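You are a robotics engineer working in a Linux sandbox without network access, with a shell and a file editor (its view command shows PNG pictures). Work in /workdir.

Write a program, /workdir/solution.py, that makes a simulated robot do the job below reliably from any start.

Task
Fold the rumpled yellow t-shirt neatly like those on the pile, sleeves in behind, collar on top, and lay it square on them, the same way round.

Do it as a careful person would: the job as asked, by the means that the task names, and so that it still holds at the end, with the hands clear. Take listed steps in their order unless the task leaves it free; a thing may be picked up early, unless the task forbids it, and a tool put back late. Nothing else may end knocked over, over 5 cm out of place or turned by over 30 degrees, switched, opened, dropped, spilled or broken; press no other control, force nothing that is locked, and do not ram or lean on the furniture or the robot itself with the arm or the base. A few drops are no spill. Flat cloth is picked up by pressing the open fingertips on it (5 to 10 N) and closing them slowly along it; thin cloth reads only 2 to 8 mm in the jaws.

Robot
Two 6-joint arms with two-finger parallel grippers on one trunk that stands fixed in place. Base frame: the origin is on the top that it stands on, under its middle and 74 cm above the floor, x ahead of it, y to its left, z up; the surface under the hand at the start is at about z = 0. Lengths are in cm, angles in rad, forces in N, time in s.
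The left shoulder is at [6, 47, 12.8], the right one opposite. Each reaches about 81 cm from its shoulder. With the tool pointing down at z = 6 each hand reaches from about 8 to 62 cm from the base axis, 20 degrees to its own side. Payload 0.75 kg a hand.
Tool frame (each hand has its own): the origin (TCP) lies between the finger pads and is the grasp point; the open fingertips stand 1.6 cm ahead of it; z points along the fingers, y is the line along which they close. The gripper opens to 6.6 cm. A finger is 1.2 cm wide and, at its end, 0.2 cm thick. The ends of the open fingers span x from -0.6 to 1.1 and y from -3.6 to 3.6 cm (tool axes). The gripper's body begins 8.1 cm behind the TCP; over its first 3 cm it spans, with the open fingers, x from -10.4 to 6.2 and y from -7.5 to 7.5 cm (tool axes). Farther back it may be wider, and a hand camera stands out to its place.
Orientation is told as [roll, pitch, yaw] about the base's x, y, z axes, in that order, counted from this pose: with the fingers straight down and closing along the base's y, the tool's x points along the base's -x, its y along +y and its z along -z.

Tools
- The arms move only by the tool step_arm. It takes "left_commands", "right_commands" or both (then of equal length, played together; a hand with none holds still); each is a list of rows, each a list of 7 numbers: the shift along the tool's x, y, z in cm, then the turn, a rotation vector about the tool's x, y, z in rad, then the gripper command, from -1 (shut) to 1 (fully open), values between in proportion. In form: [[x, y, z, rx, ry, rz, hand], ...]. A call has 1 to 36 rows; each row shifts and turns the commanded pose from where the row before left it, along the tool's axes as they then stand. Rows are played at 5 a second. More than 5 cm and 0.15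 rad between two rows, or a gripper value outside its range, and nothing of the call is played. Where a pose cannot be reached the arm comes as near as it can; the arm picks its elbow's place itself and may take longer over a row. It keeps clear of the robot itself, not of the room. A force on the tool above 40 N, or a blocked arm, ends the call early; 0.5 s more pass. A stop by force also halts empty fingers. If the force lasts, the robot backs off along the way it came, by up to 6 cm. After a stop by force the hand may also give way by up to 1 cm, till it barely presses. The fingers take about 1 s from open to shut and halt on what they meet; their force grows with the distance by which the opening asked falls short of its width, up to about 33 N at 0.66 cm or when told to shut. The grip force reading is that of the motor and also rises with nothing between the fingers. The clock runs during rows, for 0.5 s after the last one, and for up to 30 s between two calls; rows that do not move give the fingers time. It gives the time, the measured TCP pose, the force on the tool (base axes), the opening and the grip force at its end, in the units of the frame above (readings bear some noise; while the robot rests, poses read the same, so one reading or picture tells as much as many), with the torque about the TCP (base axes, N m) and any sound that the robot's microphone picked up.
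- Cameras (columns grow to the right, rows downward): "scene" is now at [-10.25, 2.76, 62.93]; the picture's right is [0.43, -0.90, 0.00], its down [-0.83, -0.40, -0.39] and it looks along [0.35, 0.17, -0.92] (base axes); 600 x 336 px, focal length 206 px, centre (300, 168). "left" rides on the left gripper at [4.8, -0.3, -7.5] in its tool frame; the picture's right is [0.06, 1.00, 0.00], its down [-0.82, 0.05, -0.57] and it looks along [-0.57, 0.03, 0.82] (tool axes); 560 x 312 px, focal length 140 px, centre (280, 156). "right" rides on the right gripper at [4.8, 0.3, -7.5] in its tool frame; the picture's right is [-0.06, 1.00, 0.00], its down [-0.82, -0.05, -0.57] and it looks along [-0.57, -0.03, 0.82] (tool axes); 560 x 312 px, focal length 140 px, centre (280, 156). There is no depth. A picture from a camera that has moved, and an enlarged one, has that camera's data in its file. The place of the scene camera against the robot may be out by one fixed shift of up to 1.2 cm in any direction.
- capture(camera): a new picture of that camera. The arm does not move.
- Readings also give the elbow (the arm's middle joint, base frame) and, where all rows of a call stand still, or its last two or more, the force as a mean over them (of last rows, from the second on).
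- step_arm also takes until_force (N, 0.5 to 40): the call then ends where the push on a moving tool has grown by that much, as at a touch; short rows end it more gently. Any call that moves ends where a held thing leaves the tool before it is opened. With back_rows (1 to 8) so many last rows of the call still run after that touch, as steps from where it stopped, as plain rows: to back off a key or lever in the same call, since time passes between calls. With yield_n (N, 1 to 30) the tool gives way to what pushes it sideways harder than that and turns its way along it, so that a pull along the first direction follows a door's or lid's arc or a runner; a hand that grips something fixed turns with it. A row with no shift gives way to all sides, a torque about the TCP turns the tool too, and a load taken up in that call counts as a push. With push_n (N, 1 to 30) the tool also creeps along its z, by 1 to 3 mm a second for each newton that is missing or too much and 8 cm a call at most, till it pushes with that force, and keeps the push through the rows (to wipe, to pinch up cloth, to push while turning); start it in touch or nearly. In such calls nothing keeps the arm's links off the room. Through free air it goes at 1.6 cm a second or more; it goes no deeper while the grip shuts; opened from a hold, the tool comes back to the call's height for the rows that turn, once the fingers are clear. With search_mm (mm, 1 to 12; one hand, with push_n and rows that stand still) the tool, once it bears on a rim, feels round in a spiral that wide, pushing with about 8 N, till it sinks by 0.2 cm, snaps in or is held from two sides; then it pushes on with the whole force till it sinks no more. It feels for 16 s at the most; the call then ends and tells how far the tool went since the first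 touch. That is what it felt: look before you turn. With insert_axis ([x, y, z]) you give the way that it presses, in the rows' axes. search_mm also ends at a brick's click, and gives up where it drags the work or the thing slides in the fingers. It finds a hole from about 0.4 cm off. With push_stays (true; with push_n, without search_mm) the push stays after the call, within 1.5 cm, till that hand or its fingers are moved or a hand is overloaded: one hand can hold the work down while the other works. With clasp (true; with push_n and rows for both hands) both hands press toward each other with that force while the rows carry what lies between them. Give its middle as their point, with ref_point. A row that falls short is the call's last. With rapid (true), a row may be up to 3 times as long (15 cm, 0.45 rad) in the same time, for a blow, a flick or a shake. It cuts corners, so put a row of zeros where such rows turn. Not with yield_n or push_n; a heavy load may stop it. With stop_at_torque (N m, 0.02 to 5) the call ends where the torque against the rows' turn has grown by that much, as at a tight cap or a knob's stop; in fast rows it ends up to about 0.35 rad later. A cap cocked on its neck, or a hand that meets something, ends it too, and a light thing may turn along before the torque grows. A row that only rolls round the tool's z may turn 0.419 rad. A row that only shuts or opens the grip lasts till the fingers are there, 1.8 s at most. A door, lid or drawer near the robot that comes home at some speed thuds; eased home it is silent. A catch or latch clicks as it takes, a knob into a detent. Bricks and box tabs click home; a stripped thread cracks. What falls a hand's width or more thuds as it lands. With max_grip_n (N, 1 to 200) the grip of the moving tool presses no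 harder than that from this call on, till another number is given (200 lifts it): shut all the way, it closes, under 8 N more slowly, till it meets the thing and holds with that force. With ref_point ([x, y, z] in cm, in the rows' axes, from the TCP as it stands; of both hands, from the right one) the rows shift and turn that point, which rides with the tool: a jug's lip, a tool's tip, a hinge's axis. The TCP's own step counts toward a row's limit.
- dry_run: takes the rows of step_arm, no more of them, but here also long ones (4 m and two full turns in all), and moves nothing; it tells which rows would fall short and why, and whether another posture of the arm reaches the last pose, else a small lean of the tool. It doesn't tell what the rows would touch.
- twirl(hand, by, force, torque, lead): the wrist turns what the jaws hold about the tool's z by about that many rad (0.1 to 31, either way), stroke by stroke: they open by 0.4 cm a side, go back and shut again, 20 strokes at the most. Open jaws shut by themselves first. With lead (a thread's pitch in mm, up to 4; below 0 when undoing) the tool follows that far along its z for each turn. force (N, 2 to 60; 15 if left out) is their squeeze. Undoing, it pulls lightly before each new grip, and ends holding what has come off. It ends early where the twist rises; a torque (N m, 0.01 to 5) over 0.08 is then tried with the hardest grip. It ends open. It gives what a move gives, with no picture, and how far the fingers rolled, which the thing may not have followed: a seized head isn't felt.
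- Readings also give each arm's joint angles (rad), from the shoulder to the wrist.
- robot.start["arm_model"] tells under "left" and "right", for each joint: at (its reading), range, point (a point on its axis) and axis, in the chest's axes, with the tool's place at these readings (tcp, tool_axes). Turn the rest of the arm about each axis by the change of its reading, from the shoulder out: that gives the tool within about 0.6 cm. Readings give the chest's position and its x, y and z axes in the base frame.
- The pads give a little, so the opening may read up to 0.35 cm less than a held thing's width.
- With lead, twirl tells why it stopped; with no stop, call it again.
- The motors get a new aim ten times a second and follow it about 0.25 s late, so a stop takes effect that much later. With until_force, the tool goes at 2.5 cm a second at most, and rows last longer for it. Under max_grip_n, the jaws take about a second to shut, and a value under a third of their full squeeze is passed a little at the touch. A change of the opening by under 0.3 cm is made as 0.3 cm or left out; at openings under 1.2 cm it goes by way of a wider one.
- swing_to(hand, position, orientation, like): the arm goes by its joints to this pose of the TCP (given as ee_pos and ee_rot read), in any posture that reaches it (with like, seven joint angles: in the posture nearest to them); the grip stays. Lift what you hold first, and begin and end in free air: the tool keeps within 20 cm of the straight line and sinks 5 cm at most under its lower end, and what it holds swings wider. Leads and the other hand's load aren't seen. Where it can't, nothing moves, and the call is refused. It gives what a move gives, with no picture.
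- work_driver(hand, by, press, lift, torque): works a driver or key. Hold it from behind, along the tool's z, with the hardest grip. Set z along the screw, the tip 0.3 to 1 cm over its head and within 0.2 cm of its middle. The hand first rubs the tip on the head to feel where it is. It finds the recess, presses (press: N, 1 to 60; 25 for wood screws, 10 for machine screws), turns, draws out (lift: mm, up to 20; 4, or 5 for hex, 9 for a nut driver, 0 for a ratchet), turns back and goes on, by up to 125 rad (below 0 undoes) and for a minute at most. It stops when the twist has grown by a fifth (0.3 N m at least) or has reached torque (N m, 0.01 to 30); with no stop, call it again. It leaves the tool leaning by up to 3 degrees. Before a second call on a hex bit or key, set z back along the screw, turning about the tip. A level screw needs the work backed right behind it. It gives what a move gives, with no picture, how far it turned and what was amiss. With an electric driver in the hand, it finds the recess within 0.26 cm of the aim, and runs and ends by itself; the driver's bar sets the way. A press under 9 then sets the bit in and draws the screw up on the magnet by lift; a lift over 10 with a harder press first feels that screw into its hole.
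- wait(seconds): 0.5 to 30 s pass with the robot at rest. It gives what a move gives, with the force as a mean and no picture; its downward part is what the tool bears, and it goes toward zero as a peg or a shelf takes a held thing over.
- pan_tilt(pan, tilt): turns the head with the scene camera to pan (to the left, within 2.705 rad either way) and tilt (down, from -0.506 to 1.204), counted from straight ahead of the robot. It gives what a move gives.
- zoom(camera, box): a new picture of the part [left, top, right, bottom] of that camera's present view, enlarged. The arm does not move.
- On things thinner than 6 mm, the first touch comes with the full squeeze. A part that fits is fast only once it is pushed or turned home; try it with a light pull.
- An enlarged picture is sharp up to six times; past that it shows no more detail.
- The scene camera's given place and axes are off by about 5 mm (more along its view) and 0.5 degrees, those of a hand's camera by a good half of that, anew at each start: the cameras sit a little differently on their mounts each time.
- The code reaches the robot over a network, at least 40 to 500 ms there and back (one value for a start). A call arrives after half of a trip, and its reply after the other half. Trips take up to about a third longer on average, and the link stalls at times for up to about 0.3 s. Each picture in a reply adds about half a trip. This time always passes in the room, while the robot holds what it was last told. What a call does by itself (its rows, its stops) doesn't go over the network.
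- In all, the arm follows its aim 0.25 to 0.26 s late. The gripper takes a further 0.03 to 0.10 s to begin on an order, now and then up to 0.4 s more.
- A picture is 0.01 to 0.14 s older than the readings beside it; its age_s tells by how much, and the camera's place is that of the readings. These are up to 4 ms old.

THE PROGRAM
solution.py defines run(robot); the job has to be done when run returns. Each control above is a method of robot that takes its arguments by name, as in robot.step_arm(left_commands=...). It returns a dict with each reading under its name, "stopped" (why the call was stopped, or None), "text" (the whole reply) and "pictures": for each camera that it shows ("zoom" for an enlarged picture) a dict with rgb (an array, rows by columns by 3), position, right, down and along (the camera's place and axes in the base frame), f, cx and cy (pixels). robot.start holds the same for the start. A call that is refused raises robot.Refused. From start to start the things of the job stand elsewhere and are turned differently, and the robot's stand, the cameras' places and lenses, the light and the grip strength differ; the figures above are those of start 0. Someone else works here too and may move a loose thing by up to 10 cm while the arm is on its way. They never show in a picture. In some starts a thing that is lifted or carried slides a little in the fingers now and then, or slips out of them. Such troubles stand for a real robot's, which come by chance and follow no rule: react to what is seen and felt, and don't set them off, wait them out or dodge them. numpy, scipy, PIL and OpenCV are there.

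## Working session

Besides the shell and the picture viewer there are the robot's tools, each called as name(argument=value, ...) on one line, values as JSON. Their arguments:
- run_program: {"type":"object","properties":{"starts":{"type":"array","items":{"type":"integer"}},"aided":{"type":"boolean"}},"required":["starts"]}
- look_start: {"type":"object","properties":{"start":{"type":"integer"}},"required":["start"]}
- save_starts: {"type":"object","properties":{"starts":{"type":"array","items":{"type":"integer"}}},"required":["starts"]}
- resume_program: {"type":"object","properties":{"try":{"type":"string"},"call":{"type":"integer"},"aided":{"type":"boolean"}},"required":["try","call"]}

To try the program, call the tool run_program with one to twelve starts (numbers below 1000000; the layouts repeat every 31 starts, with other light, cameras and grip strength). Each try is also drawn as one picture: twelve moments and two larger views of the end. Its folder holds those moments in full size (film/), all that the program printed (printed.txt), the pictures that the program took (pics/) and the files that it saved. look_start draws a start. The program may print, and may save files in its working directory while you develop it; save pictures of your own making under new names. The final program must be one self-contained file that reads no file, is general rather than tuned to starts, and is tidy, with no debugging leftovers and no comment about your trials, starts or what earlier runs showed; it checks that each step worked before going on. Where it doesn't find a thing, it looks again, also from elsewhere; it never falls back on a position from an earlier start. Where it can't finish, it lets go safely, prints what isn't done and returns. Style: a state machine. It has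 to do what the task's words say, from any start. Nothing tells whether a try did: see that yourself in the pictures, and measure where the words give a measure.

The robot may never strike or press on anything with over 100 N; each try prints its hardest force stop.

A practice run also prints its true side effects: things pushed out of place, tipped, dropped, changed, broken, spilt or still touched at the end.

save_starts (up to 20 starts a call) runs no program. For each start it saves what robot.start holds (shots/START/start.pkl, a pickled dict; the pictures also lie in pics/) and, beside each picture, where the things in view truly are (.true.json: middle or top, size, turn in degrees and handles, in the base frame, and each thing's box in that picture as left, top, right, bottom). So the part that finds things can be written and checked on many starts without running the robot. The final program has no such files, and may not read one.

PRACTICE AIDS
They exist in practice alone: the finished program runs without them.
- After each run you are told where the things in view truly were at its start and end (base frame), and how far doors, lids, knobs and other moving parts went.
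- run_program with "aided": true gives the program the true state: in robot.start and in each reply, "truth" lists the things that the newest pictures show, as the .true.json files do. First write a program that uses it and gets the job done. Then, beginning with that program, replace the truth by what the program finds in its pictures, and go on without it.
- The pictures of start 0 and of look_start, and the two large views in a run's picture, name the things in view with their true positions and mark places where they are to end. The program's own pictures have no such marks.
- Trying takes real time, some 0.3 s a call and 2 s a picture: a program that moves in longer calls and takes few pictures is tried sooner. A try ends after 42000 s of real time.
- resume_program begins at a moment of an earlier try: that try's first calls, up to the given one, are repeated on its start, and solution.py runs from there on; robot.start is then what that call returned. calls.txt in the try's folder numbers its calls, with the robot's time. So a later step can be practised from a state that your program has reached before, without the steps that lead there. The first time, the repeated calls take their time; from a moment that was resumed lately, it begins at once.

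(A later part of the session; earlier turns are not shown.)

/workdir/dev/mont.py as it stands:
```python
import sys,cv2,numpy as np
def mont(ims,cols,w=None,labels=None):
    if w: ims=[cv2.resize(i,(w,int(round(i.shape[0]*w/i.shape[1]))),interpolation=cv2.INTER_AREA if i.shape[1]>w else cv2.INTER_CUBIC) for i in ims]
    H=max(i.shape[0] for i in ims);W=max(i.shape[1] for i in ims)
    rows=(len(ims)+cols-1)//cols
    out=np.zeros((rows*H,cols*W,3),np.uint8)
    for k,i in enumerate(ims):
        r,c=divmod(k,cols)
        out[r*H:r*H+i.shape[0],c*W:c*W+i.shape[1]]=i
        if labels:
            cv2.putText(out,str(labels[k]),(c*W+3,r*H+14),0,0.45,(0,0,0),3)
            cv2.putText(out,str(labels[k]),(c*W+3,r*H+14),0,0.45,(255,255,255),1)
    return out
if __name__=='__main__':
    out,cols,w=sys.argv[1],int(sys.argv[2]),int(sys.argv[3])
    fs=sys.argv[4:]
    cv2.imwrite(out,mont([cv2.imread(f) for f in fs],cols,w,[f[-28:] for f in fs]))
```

```bash
cd /workdir; cat src/e_room.py src/c_vision.py
```

```text
# ---------------------------------------------------------------- the camera, the pile and the table

TABLE_GRID = Grid((-30, -70), (75, 70), 2)
CLOTH_HEIGHT = 0.5


def fingertip_pixel(view, backdrop, tip, axes):
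    """Where the end of the shut fingers shows against the backdrop, or None."""
    expected = view.pixel(tip)
    along = unit(expected - view.pixel(tip - 4 * axes[:, 2]))
    per_cm = view.f / np.linalg.norm(tip - view.position)
    pixels = np.stack(np.indices(view.rgb.shape[:2])[::-1], -1) + 0.5
    before = backdrop.sample(backdrop.rgb, view.position + 50 * view.ray(pixels))
    ratio = ((cv2.GaussianBlur(view.rgb, (0, 0), 1.5) + 8.0) / (before + 8.0)).min(-1)
    ratio = np.clip(200 * ratio, 0, 200).astype(np.uint8)
    near = np.linalg.norm(pixels - expected, axis=-1) < 5 * per_cm
    if near.sum() < 100:
        return None
    limit = cv2.threshold(ratio[near], 0, 1, cv2.THRESH_OTSU)[0]
    fingers = patches(opened(near & (ratio <= limit), 5), per_cm ** 2)
    if not fingers:
        return None
    found = pixels[fingers[0]]
    reach = found @ along
    end = found[reach > reach.max() - 0.35 * per_cm].mean(0)
    end += along * (reach.max() - end @ along)
    return end if np.linalg.norm(end - expected) < 4 * per_cm else None


def camera_correction(sightings):
    """The shift and turn of the scene camera that best explain (picture, point, pixel) sightings."""
    def residuals(correction):
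        misses = []
        for picture, point, pixel in sightings:
            view = View(picture, correction)
            misses.append((view.pixel(point) - pixel) * np.linalg.norm(point - view.position) / view.f / 0.35)
        return np.concatenate(misses)

    spread = np.array([1.0, 1.0, 1.0, 0.012, 0.012, 0.012])
    best = least_squares(lambda x: np.concatenate([residuals(x * spread), x]), np.zeros(6),
                         loss="soft_l1", f_scale=1.5).x * spread
    return best, float(np.median(np.linalg.norm(residuals(best).reshape(-1, 2), axis=1)) * 0.35)


class Pile:
    """The stack of folded shirts; its frame lies in the middle of the top one."""

    HALF_SIZE = np.array([9.2, 11.2])
    PRINT = np.array([0.0, -4.8])
    HEIGHT = 6.2

    def __init__(self, frame):
        self.frame = frame

    def corners(self, margin=0.0, height=HEIGHT):
        ring = self.frame.world(np.array([(1, 1), (-1, 1), (-1, -1), (1, -1)]) * (self.HALF_SIZE + margin))
        return np.vstack([at_height(ring, height), at_height(ring, 0.0)])

    def distance(self, points):
        return box_distance(self.frame.local(points), self.HALF_SIZE + 0.5)

    def shift_from(self, other):
        return float(np.linalg.norm(self.corners() - other.corners(), axis=1).max())


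def top_of_pile(view):
    """The yellow patches at the pile's height that bear a print: (cloth, print) pairs of regions."""
    grid = Grid(TABLE_GRID.low, (75, 70), 5)
    cloth = view.sample(255 * yellow(view.rgb).astype(np.uint8), at_height(grid.points(), Pile.HEIGHT)) > 127
    colours = view.sample(view.rgb, at_height(grid.points(), Pile.HEIGHT))
    found = []
    for patch in patches(cloth, 200 * grid.per_cm ** 2):
        marks = opened(patch & ~cloth & (colours.max(-1) > 0.4 * np.median(colours[patch & cloth][:, 0])), 7)
        marks = patches(widened(marks, 9), 35 * grid.per_cm ** 2)
        if marks:
            found.append((Region(grid, patch), Region(grid, marks[0])))
    return sorted(found, key=lambda pair: -pair[1].area)


def fit_pile(view, cloth, mark):
    """Fits the top shirt's edges that face away from the camera, with the print off its middle."""
    along = np.linspace(-0.7, 0.7, 12)[:, None]
    outwards = np.repeat([(1, 0), (-1, 0), (0, -1), (0, 1)], len(along), axis=0)
    rim = (outwards + np.tile(along, (4, 1)) * outwards[:, ::-1]) * (Pile.HALF_SIZE - (0.3, 0.4))

    def residuals(values):
        frame = Frame(values[:2], values[2] / 10)
        gaps = cloth.distance(frame.world(rim))
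        hides_side = ((rim - frame.local(view.position)) * outwards).sum(-1) > 2
        gaps = np.where(hides_side, gaps, np.maximum(gaps, 0) + 0.1 * np.minimum(gaps, 0))
        return np.concatenate([gaps, np.tile(frame.local(mark.centre) - Pile.PRINT, 12)])

    starts = [np.array([*Frame(mark.centre, angle).world(-Pile.PRINT), 10 * angle])
              for angle in np.radians(np.arange(0, 360, 6))]
    start = min(starts, key=lambda values: np.minimum(np.abs(residuals(values)), 3).sum())
    best = least_squares(residuals, start, loss="cauchy", f_scale=0.6, diff_step=1e-3)
    return Pile(Frame(best.x[:2], wrapped(best.x[2] / 10))), float(np.abs(best.fun).mean())


class Table:
    """How far a point is from the table's edge and from the things that stand on it."""

    def __init__(self, view):
        floor = at_height(TABLE_GRID.points(), 0.0)
        cloth = widened(view.sample(255 * yellow(view.rgb).astype(np.uint8), floor) > 0, 9)
        tone = np.log(cv2.medianBlur(view.sample(view.rgb, floor), 5) + 6.0)
        change = tone - np.median(tone[widened(cloth, 21) & ~cloth], axis=0)
        light = change.mean(-1)
        hue = np.linalg.norm(change - light[..., None], axis=-1)
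        bare = patches(opened((np.abs(light + 0.2) < 0.8) & (hue < 0.12 - 0.1 * np.minimum(light, 0)), 5))[0]
        top = TABLE_GRID.filled(cv2.convexHull(TABLE_GRID.points()[bare].astype(np.float32))[:, 0])
        things = opened(top & ~bare & ~cloth, 9)
        things |= np.linalg.norm(floor, axis=-1) < POST_FOOT_RADIUS
        for shoulder in SHOULDER.values():
            things |= np.linalg.norm(floor[..., :2] - shoulder[:2], axis=-1) < ARM_FOOT_RADIUS
        self.top, self.things = Region(TABLE_GRID, top), Region(TABLE_GRID, things)


class Sight:
    """The shirt as one close-up shows it: its silhouette, where that is its own edge, its print and its ridges."""

    WHOLE_PRINT, STEEP_SHADE, NECKLINE_LIKENESS = 38.0, 0.15, 0.027

    def __init__(self, view, silhouette, plain, height):
        self.view, self.silhouette, self.plain = view, silhouette, plain
        per_cm = silhouette.grid.per_cm
        points = silhouette.grid.points()
        colours = view.sample(view.rgb, at_height(points, height))
        lit = colours.max(-1) > 0.4 * np.median(colours[silhouette.mask][:, 0])
        inside = ~widened(~patches(widened(silhouette.mask, 25))[0], 33)
        marks = opened(inside & ~yellow(colours) & lit, 7)
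        groups = patches(widened(marks, 15))
        self.marks = marks & groups[0] if groups else marks
        red, green, blue = np.moveaxis(colours.astype(float), -1, 0)
        self.print, self.red_print = points[self.marks], points[self.marks & (red > 1.7 * green) & (blue < green + 0.06 * red)]
        self.print_middle = None
        if len(self.print) > self.WHOLE_PRINT * per_cm ** 2:
            self.print_middle = np.array(cv2.minEnclosingCircle(self.print.astype(np.float32))[0])
        bare = ~widened(~yellow(colours), 9) & (silhouette.field < -1.0)
        light = np.log(colours[..., :2].sum(-1) + 10.0)
        shade = cv2.GaussianBlur(light * bare, (0, 0), 2.6) / (cv2.GaussianBlur(1.0 * bare, (0, 0), 2.6) + 1e-6)
        slopes = np.stack(np.gradient(shade), -1) * per_cm
        steep = bare & (np.linalg.norm(slopes, axis=-1) > self.STEEP_SHADE)
        self.ridges, self.slopes = points[steep], slopes[steep]
        self.unevenness = np.where(bare, np.clip(np.linalg.norm(slopes, axis=-1) - 0.08, 0, 0.3), 0.3)
        lines = cv2.GaussianBlur(light, (0, 0), 2.2) - cv2.GaussianBlur(light, (0, 0), 0.75)
        self.seams = cv2.dilate(np.clip(lines, 0, 0.04) * bare, np.ones((2, 2)))

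    def area_of(self, points, frame, middle, half_size):
        """The area that those of some points of the silhouette's grid cover which lie in a rectangle of a frame."""
        inside = box_distance(frame.local(points) - middle, half_size) < 0
        return float(inside.sum()) / self.silhouette.grid.per_cm ** 2

    def wrinkles(self, trunk):
        """The area of the ridges across a trunk, short of its seams and rounded edges; those along it hang out."""
        left, right = (min(trunk.reach(way, -trunk.length / 2) - 2, 12) for way in (-1, 1))
        return self.area_of(self.ridges[np.abs(self.slopes @ trunk.frame.v) > self.STEEP_SHADE], trunk.frame,
                            ((right - left) / 2, -2 - trunk.length / 2), ((right + left) / 2, trunk.length / 2 - 5))

    def fit_print(self, angle):
        """The frame of a whole print that points about this way, and how far folds have warped its pattern."""
        marks = Region(self.silhouette.grid, self.marks)
        fit = least_squares(lambda values: marks.distance(Frame(values[:2], values[2] / 4).world(values[3] / 4 * PRINT_RIMS)),
                            [*self.print_middle, 4 * angle, 4.0])
        return Frame(fit.x[:2], fit.x[2] / 4), math.sqrt(np.mean(fit.fun ** 2))

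    def collars(self, reach=10.0):
        """The likely collars whose outline is in plain view."""
        hidden = self.silhouette.outline[~self.plain]
        return [(error, frame) for error, frame in likely_collars(self.silhouette, reach)
                if (np.linalg.norm(hidden - frame.origin, axis=1) < 6).sum() < 12]

    def collar_above_print(self, reach):
        """The frame of the collar that fits with the place of the print, or None."""
        if self.print_middle is None:
            return None
        for error, collar in likely_collars(self.silhouette, reach):
            if error < 0.36 and np.linalg.norm((collar.local(self.print_middle) + (0, PRINT_DEPTH)) / (4, 2.5)) < 1:
                return collar
        return None

    def front_collar(self):
        """The frame of a collar whose deep neckline shows, with smooth cloth and any print in place below it, or None."""
        silhouette, grid = self.silhouette, self.silhouette.grid
        normals = silhouette.normals(16)[::2]
        angles = np.add.outer(np.arctan2(normals[:, 1], normals[:, 0]), np.linspace(-0.4, 0.4, 9)).ravel()
        ups = direction(angles)
        necks = np.repeat(silhouette.outline[::2], 9, 0) + 0.3 * ups
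        likeness = np.max([grid.pick(self.seams, laid(NECKLINE * scale, necks, ups)).mean(1)
                           for scale in lattice((0.93, 1, 1.07), np.linspace(0.72, 1.12, 9))], 0)
        likeness -= 0.015 * np.sqrt((silhouette.distance(laid(top_edge(4), necks, ups)) ** 2).mean(1))
        likeness -= 0.08 * grid.pick(self.unevenness, laid(NECKLINE[4:-4] - (0, 1.3), necks, ups)).mean(1)
        if len(self.print):
            stray = np.linalg.norm(self.print[::1 + len(self.print) // 40] - laid((0, -14), necks, ups), axis=-1)
            doubt = 0.008 * np.maximum(stray - 5.8, 0).mean(1)
            if len(self.red_print):
                petals = self.red_print[::1 + len(self.red_print) // 40] - laid((0, -10), necks, ups)
                aside = np.abs(petals[..., 0] * ups[:, 1:] - petals[..., 1] * ups[:, :1])
                doubt += 0.008 * np.maximum(aside - 1.8, 0).mean(1) + 0.003 * np.maximum(np.linalg.norm(petals, axis=-1).min(1) - 1, 0)
            likeness += 0.012 - np.minimum(doubt, 0.03)
        best = likeness.argmax()
        return Frame(necks[best], angles[best]) if likeness[best] > self.NECKLINE_LIKENESS else None

    def neck(self, angle):
        """The frame at the neck of a folded shirt that points about this way, or None."""
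        if self.print_middle is None:
            return None
        frame = Frame(self.print_middle, angle)
        outline = frame.local(self.silhouette.outline)
        frame = frame.moved((0, outline[farthest(outline, 1, 1, 0)[0], 1] + 0.3))
        collar = self.collar_above_print(8)
        if collar is not None and np.linalg.norm(collar.origin - frame.origin) < 3.5:
            return frame.moved(frame.local(collar.origin) * (0.6, 1))
        return frame

    def neck_opposite(self, hems):
        """The frame at the neck as told by the print and a hem that fits with its place, or None."""
        for doubt, hem, _ in hems if self.print_middle is not None else ():
            if doubt < 6 and np.linalg.norm((hem.local(self.print_middle) - (0, LENGTH - PRINT_DEPTH)) / (3.5, 4)) < 1:
                return self.neck(hem.angle)
        return None

    def trunk(self, neck, open_side=0):
        return Trunk(self.silhouette.outline, self.plain, neck, open_side)


class Eyes:
    """The scene camera and what it has shown of the pile and the table."""

    PAN, TILT = 0.0, 1.2
    PILE_MARGIN = 1.2

    def __init__(self, robot):
        self.robot = robot
        self.correction, self.calibrated = np.zeros(6), False
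        self.overview = self.pile = self.table = None

    def turn_head(self, pan=PAN, tilt=TILT):
        self.robot.pan_tilt(pan=pan, tilt=tilt)

    def capture(self):
        self.overview = View(self.robot.capture(camera="scene")["pictures"]["scene"], self.correction)
        return self.overview

    def enlarge(self, points, margin):
        """The raw picture of the part of the view that holds these points."""
        around = np.reshape(points, (-1, 1, 3)) + margin * np.array([(1, 1, 0), (1, -1, 0), (-1, 1, 0), (-1, -1, 0)])
        pixels = self.overview.pixel(around.reshape(-1, 3))
        size = np.array(self.overview.rgb.shape[1::-1])
        low = np.clip(pixels.min(0), 0, size - 20)
        high = np.clip(pixels.max(0), low + 20, size)
        return self.robot.zoom(camera="scene", box=[*low.tolist(), *high.tolist()])["pictures"]["zoom"]

    def close_up(self, points, margin):
        return View(self.enlarge(points, margin), self.correction)

    def find_pile(self, tolerance=0.8):
        """Looks for the pile in the newest overview, near where it was; keeps the last sighting if it is covered."""
        found = [fit_pile(self.overview, *pair) for pair in top_of_pile(self.overview)]
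        found = [(pile, error) for pile, error in found if self.pile is None or pile.shift_from(self.pile) < 18]
        pile, error = min(found, key=lambda entry: entry[1], default=(None, math.inf))
        if error < tolerance:
            self.pile = pile
        return error

    def shadow(self, corners, grid, height):
        """The part of a level plane that shows in line with the body between these corners."""
        corners = self.overview.on_plane(self.overview.pixel(corners), height * UP, UP)
        return Region(grid, grid.filled(cv2.convexHull(corners[:, :2].astype(np.float32))[:, 0]))

    def behind_pile(self, margin):
        return self.shadow(self.pile.corners(margin), TABLE_GRID, CLOTH_HEIGHT)

    def _cloth(self, view, grid, height, beside_pile=True):
        mask = yellow(view.rgb) & ~(view.covered_by(self.pile.corners(self.PILE_MARGIN)) & beside_pile)
        mask = view.sample(255 * mask.astype(np.uint8), at_height(grid.points(), height)) > 127
        return patches(opened(mask, 3), 30 * grid.per_cm ** 2)

    def find_shirt(self, height=CLOTH_HEIGHT):
        """The shirt beside the pile, or None if the newest overview does not show it."""
        rough = self._cloth(self.overview, TABLE_GRID, height)
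        if not rough:
            return None
        points = TABLE_GRID.points()[rough[0]]
        view = self.close_up(at_height(points[::7], 0.0), 4)
        grid = Grid(points.min(0) - 8, points.max(0) + 8, 6)
        fine = self._cloth(view, grid, height)
        if not fine:
            return None
        silhouette = Region(grid, fine[0])
        room = np.minimum(self.behind_pile(self.PILE_MARGIN).distance(silhouette.outline),
                          -self.table.top.distance(silhouette.outline))
        return Sight(view, silhouette, room > 0.6, height)

    def look_at_pile(self, height):
        """The whole pile as it shows with a shirt on it whose top lies at this height, or None."""
        middle = self.pile.frame.origin
        view, grid = self.close_up(at_height(middle, height), 18), Grid(middle - 24, middle + 24, 6)
        cloth = self._cloth(view, grid, height, beside_pile=False)
        return Sight(view, Region(grid, cloth[0]), None, height) if cloth else None


# ---------------------------------------------------------------- pictures

class View:
    """One picture with its camera, put right by a shift and a small turn of the camera."""

    def __init__(self, picture, correction=np.zeros(6)):
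        self.rgb = np.asarray(picture["rgb"])
        self.position = np.asarray(picture["position"], float) + correction[:3]
        self.axes = np.array([picture[key] for key in ("right", "down", "along")], float).T @ turn(correction[3:])
        self.f = float(picture["f"])
        self.centre = np.array([picture["cx"], picture["cy"]], float)

    def pixel(self, points):
        local = (np.asarray(points, float) - self.position) @ self.axes
        return self.centre + self.f * local[..., :2] / np.maximum(local[..., 2:], 1e-3)

    def ray(self, pixels):
        return unit(at_height((np.asarray(pixels, float) - self.centre) / self.f, 1.0) @ self.axes.T)

    def on_plane(self, pixels, point, normal):
        rays = self.ray(pixels)
        return self.position + rays * (((point - self.position) @ normal) / (rays @ normal))[..., None]

    def sample(self, image, points):
        """The values of an image of this view at a 2-D array of points in the room."""
        where = np.clip(self.pixel(points) - 0.5, -1e4, 1e4).astype(np.float32)
        return cv2.remap(image, where[..., 0], where[..., 1], cv2.INTER_LINEAR)

    def covered_by(self, corners):
        """The pixels inside the convex hull of some points in the room."""
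        mask = np.zeros(self.rgb.shape[:2], np.uint8)
        if ((corners - self.position) @ self.axes[:, 2]).min() > 1:
            cv2.fillConvexPoly(mask, cv2.convexHull(np.round(self.pixel(corners) - 0.5).astype(np.int32)), 1)
        return mask > 0


class Grid:
    """A raster over a rectangle of a plane; rows run along the first coordinate."""

    def __init__(self, low, high, per_cm):
        self.low, self.per_cm = np.asarray(low, float), per_cm
        self.shape = tuple(np.ceil((np.asarray(high) - self.low) * per_cm).astype(int))

    def points(self, cells=None):
        if cells is None:
            cells = np.stack(np.indices(self.shape), -1)
        return self.low + cells / self.per_cm

    def cells(self, points):
        return (np.asarray(points, float)[..., :2] - self.low) * self.per_cm

    def pick(self, image, points):
        """The values of an image on this raster in the cells nearest to some points."""
        cells = np.clip(np.round(self.cells(points)).astype(int), 0, np.array(self.shape) - 1)
        return image[cells[..., 0], cells[..., 1]]

    def filled(self, polygon):
        mask = np.zeros(self.shape, np.uint8)
        cv2.fillPoly(mask, [np.round(16 * self.cells(polygon)[:, ::-1]).astype(np.int32)], 1, shift=4)
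        return mask > 0


class Region:
    """A patch of a plane, with its outline and the signed distance from it (negative inside)."""

    def __init__(self, grid, mask):
        self.grid, self.mask = grid, mask
        inside = mask.astype(np.uint8)
        outer = cv2.distanceTransform(1 - inside, cv2.DIST_L2, cv2.DIST_MASK_PRECISE)
        inner = cv2.distanceTransform(inside, cv2.DIST_L2, cv2.DIST_MASK_PRECISE)
        self.field = cv2.GaussianBlur(np.where(mask, 0.5 - inner, outer - 0.5) / grid.per_cm, (0, 0), 0.8)
        contour = max(cv2.findContours(inside, cv2.RETR_EXTERNAL, cv2.CHAIN_APPROX_NONE)[0], key=len)
        self.outline = resampled(grid.points(contour[:, 0, ::-1]), 0.25)
        self.area = mask.sum() / grid.per_cm ** 2
        self.centre = grid.points(np.argwhere(mask).mean(0))

    def distance(self, points):
        cells = self.grid.cells(points)
        held = np.clip(cells, 0, np.array(self.grid.shape) - 1.001)
        whole = held.astype(int)
        i, j = whole[..., 0], whole[..., 1]
        a, b = held[..., 0] - i, held[..., 1] - j
        field = self.field
        return ((field[i, j] * (1 - b) + field[i, j + 1] * b) * (1 - a)
                + (field[i + 1, j] * (1 - b) + field[i + 1, j + 1] * b) * a
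                + np.abs(cells - held).sum(-1) / self.grid.per_cm)

    def normals(self, step):
        """The outward directions along the outline, across chords of so many points to either side."""
        normals = unit(np.roll(self.outline, -step, 0) - np.roll(self.outline, step, 0))[:, ::-1] * (-1, 1)
        return normals * np.sign(np.median(self.distance(self.outline + normals)))

    def nearest_edge(self, point):
        return self.outline[np.linalg.norm(self.outline - point, axis=1).argmin()]


def resampled(polygon, spacing):
    """Evenly spaced points round a closed polygon."""
    closed = np.vstack([polygon, polygon[:1]])
    along = np.concatenate([[0], np.cumsum(np.linalg.norm(np.diff(closed, axis=0), axis=1))])
    marks = np.linspace(0, along[-1], max(3, round(along[-1] / spacing)), endpoint=False)
    return np.stack([np.interp(marks, along, closed[:, k]) for k in (0, 1)], -1)


def yellow(rgb):
    """The pixels of the cloth's colour, in light and in shade."""
    red, green, blue = cv2.split(cv2.GaussianBlur(rgb.astype(np.float32), (0, 0), 0.8))
    return ((np.minimum(red, 1.25 * green) - blue > 0.27 * red + 5) & (green < 1.13 * red) & (green > 0.48 * red))


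def opened(mask, size):
    kernel = cv2.getStructuringElement(cv2.MORPH_ELLIPSE, (size, size))
    return cv2.morphologyEx(mask.astype(np.uint8), cv2.MORPH_OPEN, kernel) > 0


def widened(mask, size):
    return cv2.dilate(mask.astype(np.uint8), cv2.getStructuringElement(cv2.MORPH_ELLIPSE, (size, size))) > 0


def patches(mask, least=1):
    """The connected parts of a mask with their holes filled, the largest first."""
    contours = cv2.findContours(mask.astype(np.uint8), cv2.RETR_EXTERNAL, cv2.CHAIN_APPROX_NONE)[0]
    return [cv2.drawContours(np.zeros(mask.shape, np.uint8), [contour], -1, 1, cv2.FILLED) > 0
            for contour in sorted(contours, key=cv2.contourArea, reverse=True) if cv2.contourArea(contour) >= least]
```

```bash
cd /workdir; cat dev/layer.py; cat dev/variants.py; cat dev/brief.py; ls dev; ls runs | tail -30
```

```text
# ================================================================ development layer
import json, os, re, sys, time, traceback
np.set_printoptions(precision=1, suppress=True, linewidth=220)


class Spy:
    def __init__(S, r): S.r = r; S.start = r.start; S.Refused = r.Refused; S.n = 0; S.t = r.start.get('time', 0); S.last = None; S.truth = None; S.times = open('times.txt', 'w')
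    def __getattr__(S, k):
        f = getattr(S.r, k)
        def g(**a):
            t = time.time(); o = f(**a); S.n += 1; dt = time.time() - t
            S.times.write('%d %s %d %.1f %.0f\n' % (S.n, k, len(a.get('left_commands') or a.get('right_commands') or ()), o.get('time', S.t) - S.t, dt)); S.times.flush()
            if dt > 330: print('   SLOW', S.n, k, '%.1f s sim %.0f s real' % (o.get('time', S.t) - S.t, dt), flush=True)
            S.t = o.get('time', S.t)
            if k in ('capture', 'zoom') and o.get('truth'):
                S.truth = [t for t in o['truth'] if t.get('name') == 'yellow t-shirt']
                with open('truth.txt', 'a') as fh: fh.write('%d %s\n' % (S.n, json.dumps([t for t in o['truth'] if 't-shirt' in t.get('name', '')])))
            if k in ('step_arm', 'swing_to'):
                S.last = o; extra = [l for l in o.get('text', '').split('\n') if not re.match(r'(time|left_|right_|chest|head|left joints|right joints)', l)]
                extra = [l for l in extra if 'so far' not in l]
                if extra: print('   TEXT', S.n, ' / '.join(extra)[:330], flush=True)
            return o
        return g


class Canvas:
    def __init__(S, view, frame, half=32, ppc=7, z=0.4):
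        S.f = frame; S.half = half; S.ppc = ppc; t = (np.arange(2 * half * ppc) + .5) / ppc - half
        S.im = view.sample(view.rgb, at_height(S.f.world(np.stack(np.meshgrid(t, -t), -1)), z))[..., ::-1].copy()
    def px(S, p): l = S.f.local(p); return np.round(np.stack([l[..., 0] + S.half, S.half - l[..., 1]], -1) * S.ppc - .5).astype(np.int32)
    def dot(S, p, col, r=3):
        for q in np.atleast_2d(S.px(np.array(p))): cv2.circle(S.im, tuple(map(int, q)), r, col, -1)


class DevHands(Hands):
    def logged(S, f, poses, thick, *args):
        a = S.arms; j = S.job; S.L = {s: [] for s in poses}; flush = a.flush; t = j.robot.t
        def logged():
            flush()
            for s, (p, _) in poses.items():
                shut = a.opening[s] == 0
                S.L[s].append('z%.1f F%.0f' % (a.place(s)[2], a.reading[s + '_ft_force'][2]) + (' e%s W%.2f' % ((a.place(s) - p)[:2], a.width(s)) if shut else ''))
        a.flush = logged
        try: return f(poses, *args)
        finally:
            a.flush = flush
            for s, (p, A) in poses.items():
                print('     press %s r=%.0f tilt=%.0f' % (s[0], np.linalg.norm((p - SHOULDER[s])[:2]), np.degrees(np.linalg.norm(lean_of(A)))), '>'.join(S.L[s]), '%.0fs' % (j.robot.t - t), flush=True)
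                j.dots.append((a.place(s), (0, 0, 255)))
    def pinch(S, poses, opening, both=()): S.logged(super().pinch, poses, False, opening, both)
    def scoop(S, side, point, axes, n): return S.logged(lambda poses: Hands.scoop(S, side, point, axes, n), {side: (point, axes)}, True)
    def carry(S, leg, speed, rest=0):
        a = S.arms; j = S.job; late = j.last_move is State.LAY_ON_PILE and len(leg) == 2
        if j.V.get('verbose'):
            c = [max(float(pose_costs(s, *leg[s][k], j.eyes.pile, leg[OTHER[s]][k][0] if len(leg) == 2 else None)) for s in leg) for k in range(len(next(iter(leg.values()))))]
            if max(c) > 6: print('     costs', np.round(c))
        super().carry(leg, speed, rest)
        if j.V.get('verbose') == 1: print('     carry', j.clock(), ' | '.join('%s %s lag%s w%.2f q%s' % (s[0], a.place(s), a.lag(s), a.width(s), np.array(a.reading[s + '_joint angles'])[[0, 1, 3, 4, 5, 6]]) for s in leg))
        if j.last_move is State.FOLD_SIDES and len(leg['left']) == 1 and not j.puppet and a.place('left')[2] > 5:
            q = (a.place('left') + a.place('right')) / 2; j.snap('fan', at_height(q, 5), 26); j.truth(j.laid_in, q)
        if late and not j.puppet:
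            q = (a.place('left') + a.place('right')) / 2; j.snap('held', at_height(q, q[2] / 2 + 2), max(22, q[2] * .7))
            j.truth(j.laid_in if j.last_move is State.FOLD_IN_HALF else Frame(q[:2], heading(a.place('left') - a.place('right')) + QUARTER * j.survey.edge_of['left']), q)
    def lay(S, leg, speed, exact=1):
        super().lay(leg, speed, exact); a = S.arms; j = S.job
        print('     laid', j.clock(), ' | '.join('%s err%s w%.2f' % (s[0], a.place(s) - leg[s][-1][0], a.width(s)) for s in leg), flush=True); j.dots = [(a.place(s), (255, 0, 0)) for s in leg]


class Dev(Job):
    def __init__(S, robot, V, puppet=None):
        super().__init__(Spy(robot)); S.V = V; S.hands = DevHands(S.arms); S.hands.job = S; S.t0 = time.time(); S.k = 0; S.dots = []; S.puppet = puppet
        for k, v in V.items():
            for o in (S, S.hands):
                if hasattr(o, k): setattr(o, k, v)
            if k in globals(): globals()[k] = np.array(v) if isinstance(v, list) else v
        find = S.eyes.find_pile
        def logged(*a):
            p = S.eyes.pile; e = find(*a); d = S.eyes.pile.shift_from(p) if p else 0
            if a or d > .5 or e > .3: print('   find_pile err %.2f shift %.1f' % (e, d))
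            return e
        S.eyes.find_pile = logged
        for st in State: setattr(S, st.value, S.wrap(st, getattr(S, st.value)))
    def truth(S, F, hands=None):
        L = lambda p: '(%.1f %.1f %.1f)' % (*F.local(p), p[2])
        for t in S.robot.truth or []: print('       truth', '' if hands is None else 'hands' + L(hands), 'neck', L(t['neck']) if 'neck' in t else '', 'own', ' '.join(map(L, t.get('own_corners', []))), 'top', t.get('top_z'), 'open', t.get('lies_open'), '' if hands is not None else 'corners ' + ' '.join(map(L, t.get('corners', []))), flush=True)
    def clock(S): return '[%d] %.0fs/%.0f' % (S.robot.n, S.robot.t, time.time() - S.t0)
    def wrap(S, st, f):
        def g():
            if st is not State.ASSESS: print(S.clock(), st.name, flush=True)
            try: r = f()
            except (Setback, S.robot.Refused):
                a = S.arms; print('   SETBACK', S.clock(), ' | '.join('%s %s w%.2f q%s' % (s[0], a.place(s), a.width(s), np.array(a.reading[s + '_joint angles'])[[0, 1, 3, 4, 5, 6]]) for s in SIDES), flush=True)
                if not S.puppet: S.snap('setback')
                raise
            if S.puppet: S.puppet.after(st, S)
            return r
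        return g
    def save(S, tag, im): S.k += 1; cv2.imwrite(f'd{S.k:02d}_{tag}.png', im)
    def snap(S, tag, pt=None, m=20, hands=()):
        e = S.eyes
        if pt is None: S.save(tag, S.robot.capture(camera='scene')['pictures']['scene']['rgb'][:, 130:470, ::-1].copy())
        else: S.save(tag, e.enlarge(np.array([pt + m * UP * .7, pt - m * UP * .7]), m * .6)['rgb'][:, 132:468, ::-1].copy())
        for s in hands: S.save(tag + '_' + s, S.robot.capture(camera=s)['pictures'][s]['rgb'][:, 100:460, ::-1].copy())
    def calibrate(S):
        if S.puppet: S.eyes.turn_head(); S.hands.go(Hands.REST, dict.fromkeys(SIDES, 0.0)); S.eyes.calibrated = True; return State.ASSESS
        r = super().calibrate(); print('   cal', [round(float(x), 4) for x in S.eyes.correction]); return r
    def _cheapest(S, options, kind=Plan):
        t = time.process_time()
        try: best = super()._cheapest(options, kind)
        except OutOfReach:
            print('   no plan', [(round(float(o[0]), 1), round(kind(S.eyes.pile, *o[1]).cost, 1)) for o in options]); raise
        S.plan = p = best[0]
        def tell(s, k):
            (q, R), (o, _) = ([p.starts[x], *(l[x][-1] for l in p.legs)][k] for x in (s, OTHER[s] if len(p.starts) == 2 else s))
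            if kind is Plan or len(p.starts) == 1: return round(math.degrees(yaw_of(R))), round(math.degrees(np.linalg.norm(lean_of(R))))
            e = S.survey.edge_of[s]; sw, seat = p.seats[s]; B = turn(-heading(o - q) * UP) @ R @ seat.T; a = Rotation.from_matrix(B).as_euler('XZY', degrees=True)
            return '%.0f/%.0f/%.0f' % (-a[2] + 32, -e * a[0], -e * a[1]) if k else 'sw%.0f' % math.degrees(sw)
        print('   plan', [round(float(o[0]), 1) for o in options], round(p.cost, 1), *(['droop %.2f' % p.droop] if kind is EdgePlan else []), [(x.world((0, -21)).round().tolist(), round(math.degrees(x.angle))) if isinstance(x, Frame) else x for x in best[1:]],
              {s[0]: [tell(s, k) for k in range(len(p.legs) + 1)] for s in p.starts}, '%.1fs' % (time.process_time() - t), flush=True)
        if S.puppet: S.puppet.planned(S, best)
        return best
    def _judge_packet(S):
        r = super()._judge_packet(); t = S.trunk
        if t is not None and t.length < 30: print('   packet', r, 'stay %.1f' % S.survey.packet(t.frame, S._inside_creases(GRIP_FROM_FOLD - t.length, 0), np.zeros((1, 2)))[0], {s: (round(float(c), 1), d) for s, (c, d) in S._shifts().items()})
        return r
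    def _draw_trail(S, c, cuff):
        r = super()._draw_trail(c, cuff)
        if S.puppet: S.puppet.trail(*r, cuff)
        return r
    def _far_end(S, trail):
        p = super()._far_end(trail); print('   far end', [round(float(np.linalg.norm(S.arms.place(s) - p.point) + 4), 1) for s in SIDES if S.arms.holds_cloth(s)], S.clock()); S.truth(trail); return p
    def _straight_sides(S):
        r = super()._straight_sides(); s = S.sight
        for w in (1, -1):
            t = s.trunk(S.collar, w); e = t.sides[w]
            print('     side %d: %s len %.1f side(r %.2f s %.2f%s) hem(r %.2f s %.2f%s) print %.1f wr %.0f shoulder %.1f' % (w, '%.2f' % r[w][0] if w in r else 'no', t.length, e.roughness, e.slope, '' if e.seen else ' unseen', t.hem.roughness, t.hem.slope, '' if t.hem.seen else ' unseen', t.frame.local(s.print_middle)[0], s.wrinkles(t), s.silhouette.distance(t.frame.world((w * 10.5, -4)))))
        return r
    def assess(S):
        S.trunk = None; first = S.survey is None; r = super().assess(); s = S.sight; t = S.trunk
        if first: print('   pile', S.eyes.pile.frame.origin, '%.0f' % math.degrees(S.eyes.pile.frame.angle), 'strips', {f'{k[0]}{k[1][0]}': (round(c, 1), F.world((0, -21)).round().tolist(), round(math.degrees(F.angle))) for k, (c, F) in S.survey.strips.items()})
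        o = '%s look area %.0f print %.0f' % (S.clock(), s.silhouette.area, len(s.print) / 36)
        if not t: o += ' collar %.2f %s hems %s' % (likely_collars(s.silhouette)[0][0], 'none' if S.collar is None else 'up' if S.face_up else 'down', [round(h[0], 1) for h in likely_hems(s.silhouette)[:2]])
        if t: o += ' | len %.1f top %.1f hem(r %.2f s %.2f) ' % (t.length, t.top, t.hem.roughness, t.hem.slope) + ' '.join('side%d(%.1f..%.1f r %.2f b %.1f%s)' % (w, t.reach(w, -5), t.reach(w, 3 - t.length), e.roughness, e.bulge, '' if e.seen else ' unseen') for w, e in t.sides.items()) + ' print %s wr %.0f' % (t.frame.local(s.print_middle), s.wrinkles(t))
        print(o, flush=True)
        if t or S.collar: S.truth(t.frame if t else S.collar)
        if t:
            C = Canvas(s.view, t.frame.moved((0, -21)), 26, 9, .8) if t.length > 28 else Canvas(s.view, t.frame.moved((0, -11)), 18, 13, 1.3)
            for u in (-9, 9): C.dot(t.frame.world([(u, v) for v in range(-44, 3, 3)]), (255, 255, 255), 1)
            C.dot(t.frame.origin, (0, 255, 0), 2)
        else:
            C = Canvas(s.view, Frame(s.silhouette.centre, S.collar.angle if S.collar else 0))
            if S.collar: C.dot(S.collar.world([(0, 0), (0, -3), (12.5, -2.8), (-12.5, -2.8)]), (0, 255, 0), 2)
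        for p, c in S.dots[-4:]: C.dot(p[:2], c)
        S.dots = []; S.save('look_' + r.value, C.im); S.dump(); return r
    def dump(S):
        F = S.laid_in; d = dict(correction=S.eyes.correction.tolist(), last_move=S.last_move and S.last_move.name, laid_in=F and [*F.origin.tolist(), F.angle], lays=S.lays, shakes=S.shakes)
        with open('states.txt', 'a') as fh: fh.write('%d %r\n' % (S.robot.n, d))
    def load(S, d):
        S.eyes.correction = np.array(d['correction']); S.eyes.calibrated = True; S.last_move = d['last_move'] and State[d['last_move']]; S.lays = d.get('lays', 0); S.shakes = d.get('shakes', 0)
        S.laid_in = d['laid_in'] and Frame(d['laid_in'][:2], d['laid_in'][2])
        for s in SIDES: S.arms.swing(s, *S.arms.aim[s])
        if 'pile' in d: S.eyes.pile = Pile(Frame(d['pile'][:2], d['pile'][2]))
        return State[d.get('state', 'ASSESS')]
    def check_pile(S):
        if S.puppet: S.hands.park(); return State.DONE
        S.sight = None; r = super().check_pile(); e = S.eyes; Pf = e.pile.frame
        if S.sight is not None:
            C = Canvas(S.sight.view, Pf, 20, 11, 8.4); C.dot(resampled(e.pile.corners()[:4, :2], 1.5), (0, 0, 255), 1); S.save('end', C.im)
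            S.truth(Pf); print('   END pile', [round(float(x), 2) for x in (*Pf.origin, Pf.angle)], r, S.sight.print_middle is not None and np.round(S._faults_on_pile(), 2).tolist())
        with open('states.txt', 'a') as fh: fh.write('%d %r\n' % (S.robot.n, dict(correction=e.correction.tolist(), last_move='LAY_ON_PILE', laid_in=None, pile=[*Pf.origin.tolist(), Pf.angle], state='CHECK_PILE')))
        return r
    def done(S):
        super().done()
        if S.V.get('after') and S.robot.t < 330:
            try: getattr(S, S.V['after'])()
            except (Setback, S.robot.Refused) as e: print('   after:', e)
    def tidy(S):
        P = S.eyes.pile.frame; a = S.arms; h = S.hands; E = S.survey.edge_of; S.WORST_PLAN = 200
        for tag, v, z, u0, u1 in S.V['strokes']:
            starts = {s: Pinch(P.world((w * u0, v)), P.angle, Pile.HEIGHT + z, 4) for s, w in E.items()}
            plan, = S._cheapest([(0, (starts, [{s: at_height(P.world([(w * u1, v)]), Pile.HEIGHT + z) for s, w in E.items()}], 4.0))])
            h.go({s: (p + 6 * UP, A) for s, (p, A) in plan.starts.items()}, dict.fromkeys(SIDES, 4.5))
            a.move({s: [(p + 3 * UP, A)] for s, (p, A) in plan.starts.items()}); lag = {s: a.lag(s) for s in SIDES}
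            tell = lambda: print('     ', tag, ' | '.join('%s %s z%.1f F%.0f' % (s[0], P.local(a.place(s)), a.place(s)[2] - Pile.HEIGHT, a.reading[s + '_ft_force'][2]) for s in SIDES))
            a.move({s: [(p - lag[s], A)] for s, (p, A) in plan.starts.items()}, 1.5); tell()
            a.move({s: [(plan.legs[0][s][0][0] - lag[s], plan.legs[0][s][0][1])] for s in SIDES}, 1.5); tell()
            h._lift_off(SIDES); Dev.check_pile(S)


def run(robot):
    out = sys.stdout; sys.stdout = open('log.txt', 'w'); no = int((re.findall(r'start(\d+)', os.getcwd()) or [0])[-1]); V = {**BASE, **VAR.get(no, {})}; print(VAR.get(no))
    puppet = Puppet(robot, True, V) if V.get('air') else None; job = Dev(puppet or robot, V, puppet)
    try: job.run(job.load(V['resume']) if V.get('resume') else State.CALIBRATE)
    except Exception: traceback.print_exc(file=sys.stdout); print('CRASH', job.clock())
    print('FINISHED', job.clock(), 'setbacks', job.setbacks); sys.stdout.flush(); sys.stdout = out


PAT, STROKE = ('pat', -7.5, 0.6, 5.5, 5.6), ('stroke', -4.5, 1.6, 5, 11.5)
BASE = dict(air=0, verbose=1, TIME_LIMIT=300, LAST_RESTART=240, MOST_SETBACKS=3, after='tidy', strokes=(STROKE, PAT))
VAR = {k: dict(strokes=(PAT, STROKE)) for k in (95, 100, 112, 123)}
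import sys,re
run=sys.argv[1]
for s in sys.argv[2].split(','):
    print('==',s)
    for l in open(f'/workdir/runs/{run}_start{s}/log.txt'):
        l=l.rstrip()
        m=re.match(r'\[(\d+)\] (\d+)s/\d+ look area (\d+) print (\d+)(.*)',l)
        if m:
            t=m[5]; t=re.sub(r' hems \[([\d.]*).*?\]',r' h\1',t); t=re.sub(r'folded |side|hem|print | +(?=[-\d])(?<=\[ )',' ',t); t=re.sub(r' +',' ',t).replace('collar','c').replace('r 0.','r.').replace('s -0.','s-.').replace('s 0.','s.')
            if int(m[3])>600 or 'len' in t: print(f' [{m[1]}] {m[2]}s A{m[3]} P{m[4]}{t}',end='')
        elif re.match(r'\[\d+\] \S+ [A-Z_]+$',l): print(' >',l.split()[-1]) if l.split()[-1] not in('CALIBRATE','CHECK_PILE') else 0
        elif re.search('TEXT|SETBACK|no plan|Error|CRASH|SLOW|^[a-z_]+: |FINISHED|packet',l): print('   ',l.strip()[:200])
__pycache__
allfake.sh
brief.py
build.py
corr.pkl
devsol.py
draw.py
ed.py
exp7.py
exp8.py
exp9.py
fake.py
fits007.pkl
fk.py
layer.py
layouts.py
lib.py
looks.py
mkset.py
mont.py
past.py
piles.py
puppet.py
rect.py
set007.pkl
set010.pkl
sheet.py
sol.py
spy.py
t_cal.py
t_collar.py
t_edge.py
t_fit.py
t_floor.py
t_show.py
t_tab.py
tipcal.py
variants.py
031_start96
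031_start97
fake_start0
fake_start1
fake_start10
fake_start11
fake_start12
fake_start13
fake_start14
fake_start15
fake_start16
fake_start17
fake_start18
fake_start19
fake_start2
fake_start21
fake_start23
fake_start24
fake_start25
fake_start26
fake_start27
fake_start28
fake_start29
fake_start3
fake_start30
fake_start4
fake_start5
fake_start7
fake_start8
fake_start9
```

```bash
cd /workdir; for s in 93 95 97 100 106 109 112 121 123 96 111; do echo "== $s"; grep -E "strip|packet|fold_sides|way" runs/031_start$s/states.txt | cut -c1-260; done
```

```text
== 93
== 95
== 97
== 100
== 106
== 109
== 112
== 121
== 123
== 96
== 111
```

```bash
cd /workdir; for s in 93 95 97 100 106 109 112 121 123 96 111; do echo "== $s"; awk '/FOLD_SIDES$/{f=1} f&&/plan/{print; } f&&/look area/{print; f=0}' runs/031_start$s/log.txt | sed -e 's/{.*//' -e 's/.*look area//' | cut -c1-220; done
```

```text
== 93
   plan [130.1, 259.6, 23.3, 43.3] 13.0 [-1, ([33.0, 20.0], 15), 'right'] 
 662 print 60 | len 41.9 top 1.8 hem(r 0.14 s -0.03) side-1(8.3..6.9 r 0.47 b 1.0) side1(8.7..7.4 r 0.35 b 0.3) print [  0.7 -13.1] wr 3
== 95
   plan [5.4, 16.9, 4.9, 131.6] 2.4 [1, ([35.0, 15.0], 15), 'right'] 
 740 print 64 | len 43.0 top 1.5 hem(r 0.06 s 0.02) side-1(9.0..8.1 r 0.08 b 0.2) side1(8.8..8.0 r 0.34 b 0.7) print [  0.3 -14.3] wr 0
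== 97
   plan [4.5, 16.9, 8.3, 169.1] 3.1 [1, ([35.0, 15.0], 7), 'right'] 
 707 print 62 | len 42.0 top 1.8 hem(r 0.09 s 0.05) side-1(8.4..7.9 r 0.06 b 0.1) side1(8.4..7.9 r 0.28 b 0.7) print [  0.4 -12.7] wr 0
== 100
   plan [21.5, 8.7, 6.1, 5.0] 4.4 [-1, ([34.0, -3.0], -45), 'left'] 
 780 print 56 | len 41.5 top 2.0 hem(r 0.12 s -0.11) side-1(10.6..9.7 r 0.27 b 1.1) side1(8.6..7.7 r 0.21 b 0.2) print [ -1.  -12.6] wr 2
== 106
   plan [12.3, 7.7, 5.7, 35.2] 1.8 [-1, ([33.0, 12.0], 22), 'right'] 
 734 print 61 | len 41.9 top 2.7 hem(r 0.45 s -0.02) side-1(10.9..10.3 r 0.36 b 1.5) side1(6.9..6.3 r 0.31 b 0.3) print [ -1.4 -12. ] wr 1
   plan [6.6, 156.3] 1.3 [-1, ([33.0, 12.0], 22), 'right'] 
 781 print 61 | len 41.8 top 2.3 hem(r 0.28 s -0.06) side-1(9.1..9.2 r 0.41 b 1.5) side1(8.9..9.0 r 0.18 b 0.3) print [ -0.7 -12. ] wr 5
== 109
   plan [12.6, 4.7, 3.3, 38.8] 2.0 [-1, ([33.0, 10.0], 15), 'right'] 
 723 print 64 | len 42.6 top 1.2 hem(r 0.16 s 0.04) side-1(8.9..7.3 r 0.54 b 1.4) side1(9.3..7.6 r 0.15 b 0.2) print [  0.1 -13.1] wr 0
== 112
   plan [52.5, 6.8, 4.8, 2.9] 3.1 [-1, ([32.0, -3.0], -53), 'left'] 
 799 print 64 | len 42.4 top 0.9 hem(r 0.17 s -0.05) side-1(9.4..7.4 r 0.21 b 0.6) side1(11.2..9.1 r 0.14 b 0.3) print [ -0.6 -13.6] wr 0
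   plan [67.0, 7.2, 48.8, 1.9] 2.0 [-1, ([32.0, -3.0], -53), 'left'] 
 720 print 61 | len 42.1 top 1.2 hem(r 0.14 s 0.07) side-1(8.5..6.5 r 0.31 b 1.1) side1(10.4..8.3 r 0.22 b 0.3) print [ -0.4 -13.9] wr 8
== 121
   plan [41.6, 155.0, 10.0, 26.2] 6.3 [-1, ([33.0, 18.0], 15), 'right'] 
 758 print 61 | len 41.6 top 1.2 hem(r 0.43 s -0.01) side-1(10.7..10.6 r 0.46 b 1.1) side1(7.4..7.3 r 0.39 b 0.4) print [  0.4 -13.3] wr 3
   plan [8.6, 74.7] 2.0 [1, ([33.0, 17.0], 15), 'right'] 
 593 print 65 | len 41.6 top 1.7 hem(r 0.04 s -0.04) side-1(8.4..8.3 r 0.35 b 0.1) side1(6.0..5.9 r 1.50 b 4.0) print [ -0. -12.] wr 0
   plan [6.1, 175.5] 5.1 [-1, ([33.0, 18.0], 15), 'right'] 
 676 print 58 | len 42.3 top 1.7 hem(r 0.81 s 0.03) side-1(7.5..6.0 r 0.19 b 0.5) side1(10.1..8.6 r 0.55 b 0.5) print [  0.4 -12.6] wr 1
== 123
   plan [6.1, 10.2, 8.5, 149.1] 3.0 [1, ([35.0, 15.0], 7), 'right'] 
 766 print 57 | len 41.9 top 1.7 hem(r 0.14 s -0.08) side-1(11.1..10.4 r 0.07 b 0.1) side1(7.9..7.2 r 0.14 b 0.3) print [  0.5 -12.7] wr 1
== 96
   plan [165.7, 11.8] 0.6 [-1, ([19.0, -15.0], -105), 'left'] 
 791 print 62 | len 42.9 top 1.6 hem(r 0.25 s 0.16) side-1(9.0..6.8 r 0.27 b 0.8) side1(11.4..9.2 r 0.13 b 0.3) print [  0.1 -14.4] wr 0
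   plan [249.0, 10.7] 0.5 [-1, ([19.0, -15.0], -105), 'left'] 
 752 print 61 | len 43.0 top 1.5 hem(r 0.22 s 0.09) side-1(8.5..6.6 r 0.44 b 1.3) side1(10.7..8.8 r 0.28 b 0.2) print [ -0.4 -14.4] wr 1
== 111
   plan [89.7, 17.0] 0.4 [1, ([16.0, -15.0], -112), 'left'] 
 762 print 59 | len 42.0 top 1.1 hem(r 0.07 s 0.12) side-1(9.2..8.2 r 0.31 b 0.2) side1(10.2..9.1 r 0.15 b 0.2) print [  0.1 -12.8] wr 0
```

```bash
cd /workdir; cat dev/sheet.py; sed -n '/FOLD_SIDES$/,/FOLD_IN_HALF$/p' runs/031_start123/log.txt | cut -c1-330 | head -30
```

```text
import sys,glob,cv2,numpy as np,re
sys.path.insert(0,'/workdir/dev')
from mont import mont
# sheet.py run starts(comma) regex cols width
run,starts,pat,cols,w=sys.argv[1],sys.argv[2].split(','),sys.argv[3],int(sys.argv[4]),int(sys.argv[5])
ims=[];lab=[]
for s in starts:
    for f in sorted(glob.glob(f'/workdir/runs/{run}_start{s}/d[0-9]*.png')):
        n=f.split('/')[-1][1:-4]
        if re.search(pat,n): im=cv2.imread(f); ims.append(cv2.resize(im,(w,w),interpolation=cv2.INTER_AREA)); lab.append(f'{s}:{n}')
cv2.imwrite('/workdir/view/a.png',mont(ims,cols,None,lab)); print(len(ims))
[52] 99s/3307 FOLD_SIDES
   plan [6.1, 10.2, 8.5, 149.1] 3.0 [1, ([35.0, 15.0], 7), 'right'] {'l': [(-2, 30), (15, 72), (15, 12), (8, 24)], 'r': [(8, 20), (25, 36), (25, 72), (18, 12)]} 0.6s
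     press l r=63 tilt=30 z3.0 F3>z0.9 F11>z0.8 F11 e[0.4 0.3] W0.49>z1.3 F-4 e[-0.6  0.9] W0.27 12s
     press r r=56 tilt=20 z2.4 F3>z0.2 F7>z0.2 F10 e[0.1 0.2] W0.38>z0.7 F-4 e[-0.1 -0.7] W0.38 12s
     carry [58] 116s/3797 l [54.5  4.8 33.8] lag[-0.  -0.8 -2.1] w0.27 q[0.6 0.3 1.2 0.5 0.5 0.6] | r [18.1 -1.3 30.7] lag[-0.   0.4 -1.3] w0.38 q[ 1.4 -0.   1.4 -0.1  1.2  0.9]
     carry [60] 120s/3974 l [51.4 29.6 19.4] lag[ 0.1 -0.2  0.2] w0.27 q[0.3 0.2 1.5 0.3 1.2 0.5] | r [15.7 22.1 13.4] lag[ 0.8 -0.6 -1.8] w0.38 q[ 1.5  0.7  1.2 -0.7  0.4  1.6]
     carry [61] 122s/4057 l [50.4 36.1 16. ] lag[ 0.1 -0.4  0.4] w0.27 q[0.2 0.2 1.5 0.1 1.3 0.4] | r [14.1 29.3 11.8] lag[ 1.  -0.4 -1.9] w0.38 q[ 1.6  1.   0.8 -1.1  0.4  2. ]
       truth hands(-18.2 -21.2 13.9) neck (-19.4 -1.5 8.6) own (-7.0 -39.1 0.2) (-16.2 -39.6 7.5) (-12.4 -7.6 2.3) (-2.7 -10.3 0.1) top 17.2 open 0.38 
     laid [62] 122s/4076 l err[-0.  -0.2  0.2] w0.27 | r err[ 0.1  0.2 -0.1] w0.38
     carry [64] 126s/4269 l [53.1 14.4  4.4] lag[-0.3  0.2 -0.3] w0.27 q[ 0.6  0.7  1.  -0.1  1.2  0.8] | r [16.4 10.1  2.6] lag[ 0.2 -0.6 -1.1] w0.38 q[ 1.4  0.8  1.  -0.1  1.2  1.1]
     carry [65] 128s/4390 l [54.5  9.6  1.2] lag[ 0.3  0.3 -0.1] w0.27 q[ 0.7  0.8  1.1 -0.3  0.9  1. ] | r [17.3  7.2  0.5] lag[ 0.8 -0.5 -1.6] w0.38 q[ 1.4  0.7  1.2 -0.1  1.1  1.2]
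     laid [65] 128s/4390 l err[0.5 0.1 0.2] w0.27 | r err[ 0.6  0.1 -0.5] w0.38
[70] 136s/4616 look area 766 print 57 | len 41.9 top 1.7 hem(r 0.14 s -0.08) side-1(11.1..10.4 r 0.07 b 0.1) side1(7.9..7.2 r 0.14 b 0.3) print [  0.5 -12.7] wr 1
       truth  neck (-1.1 -0.5 0.2) own (-6.2 -40.4 0.2) (1.1 -40.0 0.9) (-7.9 -7.9 2.4) (-2.6 -10.6 0.1) top 4.4 open 0.51 corners (7.5 -0.8 1.3) (-9.7 -1.9 0.9) (-10.1 -40.9 1.2) (7.6 -41.1 0.6)
[70] 136s/4617 FOLD_IN_HALF
```

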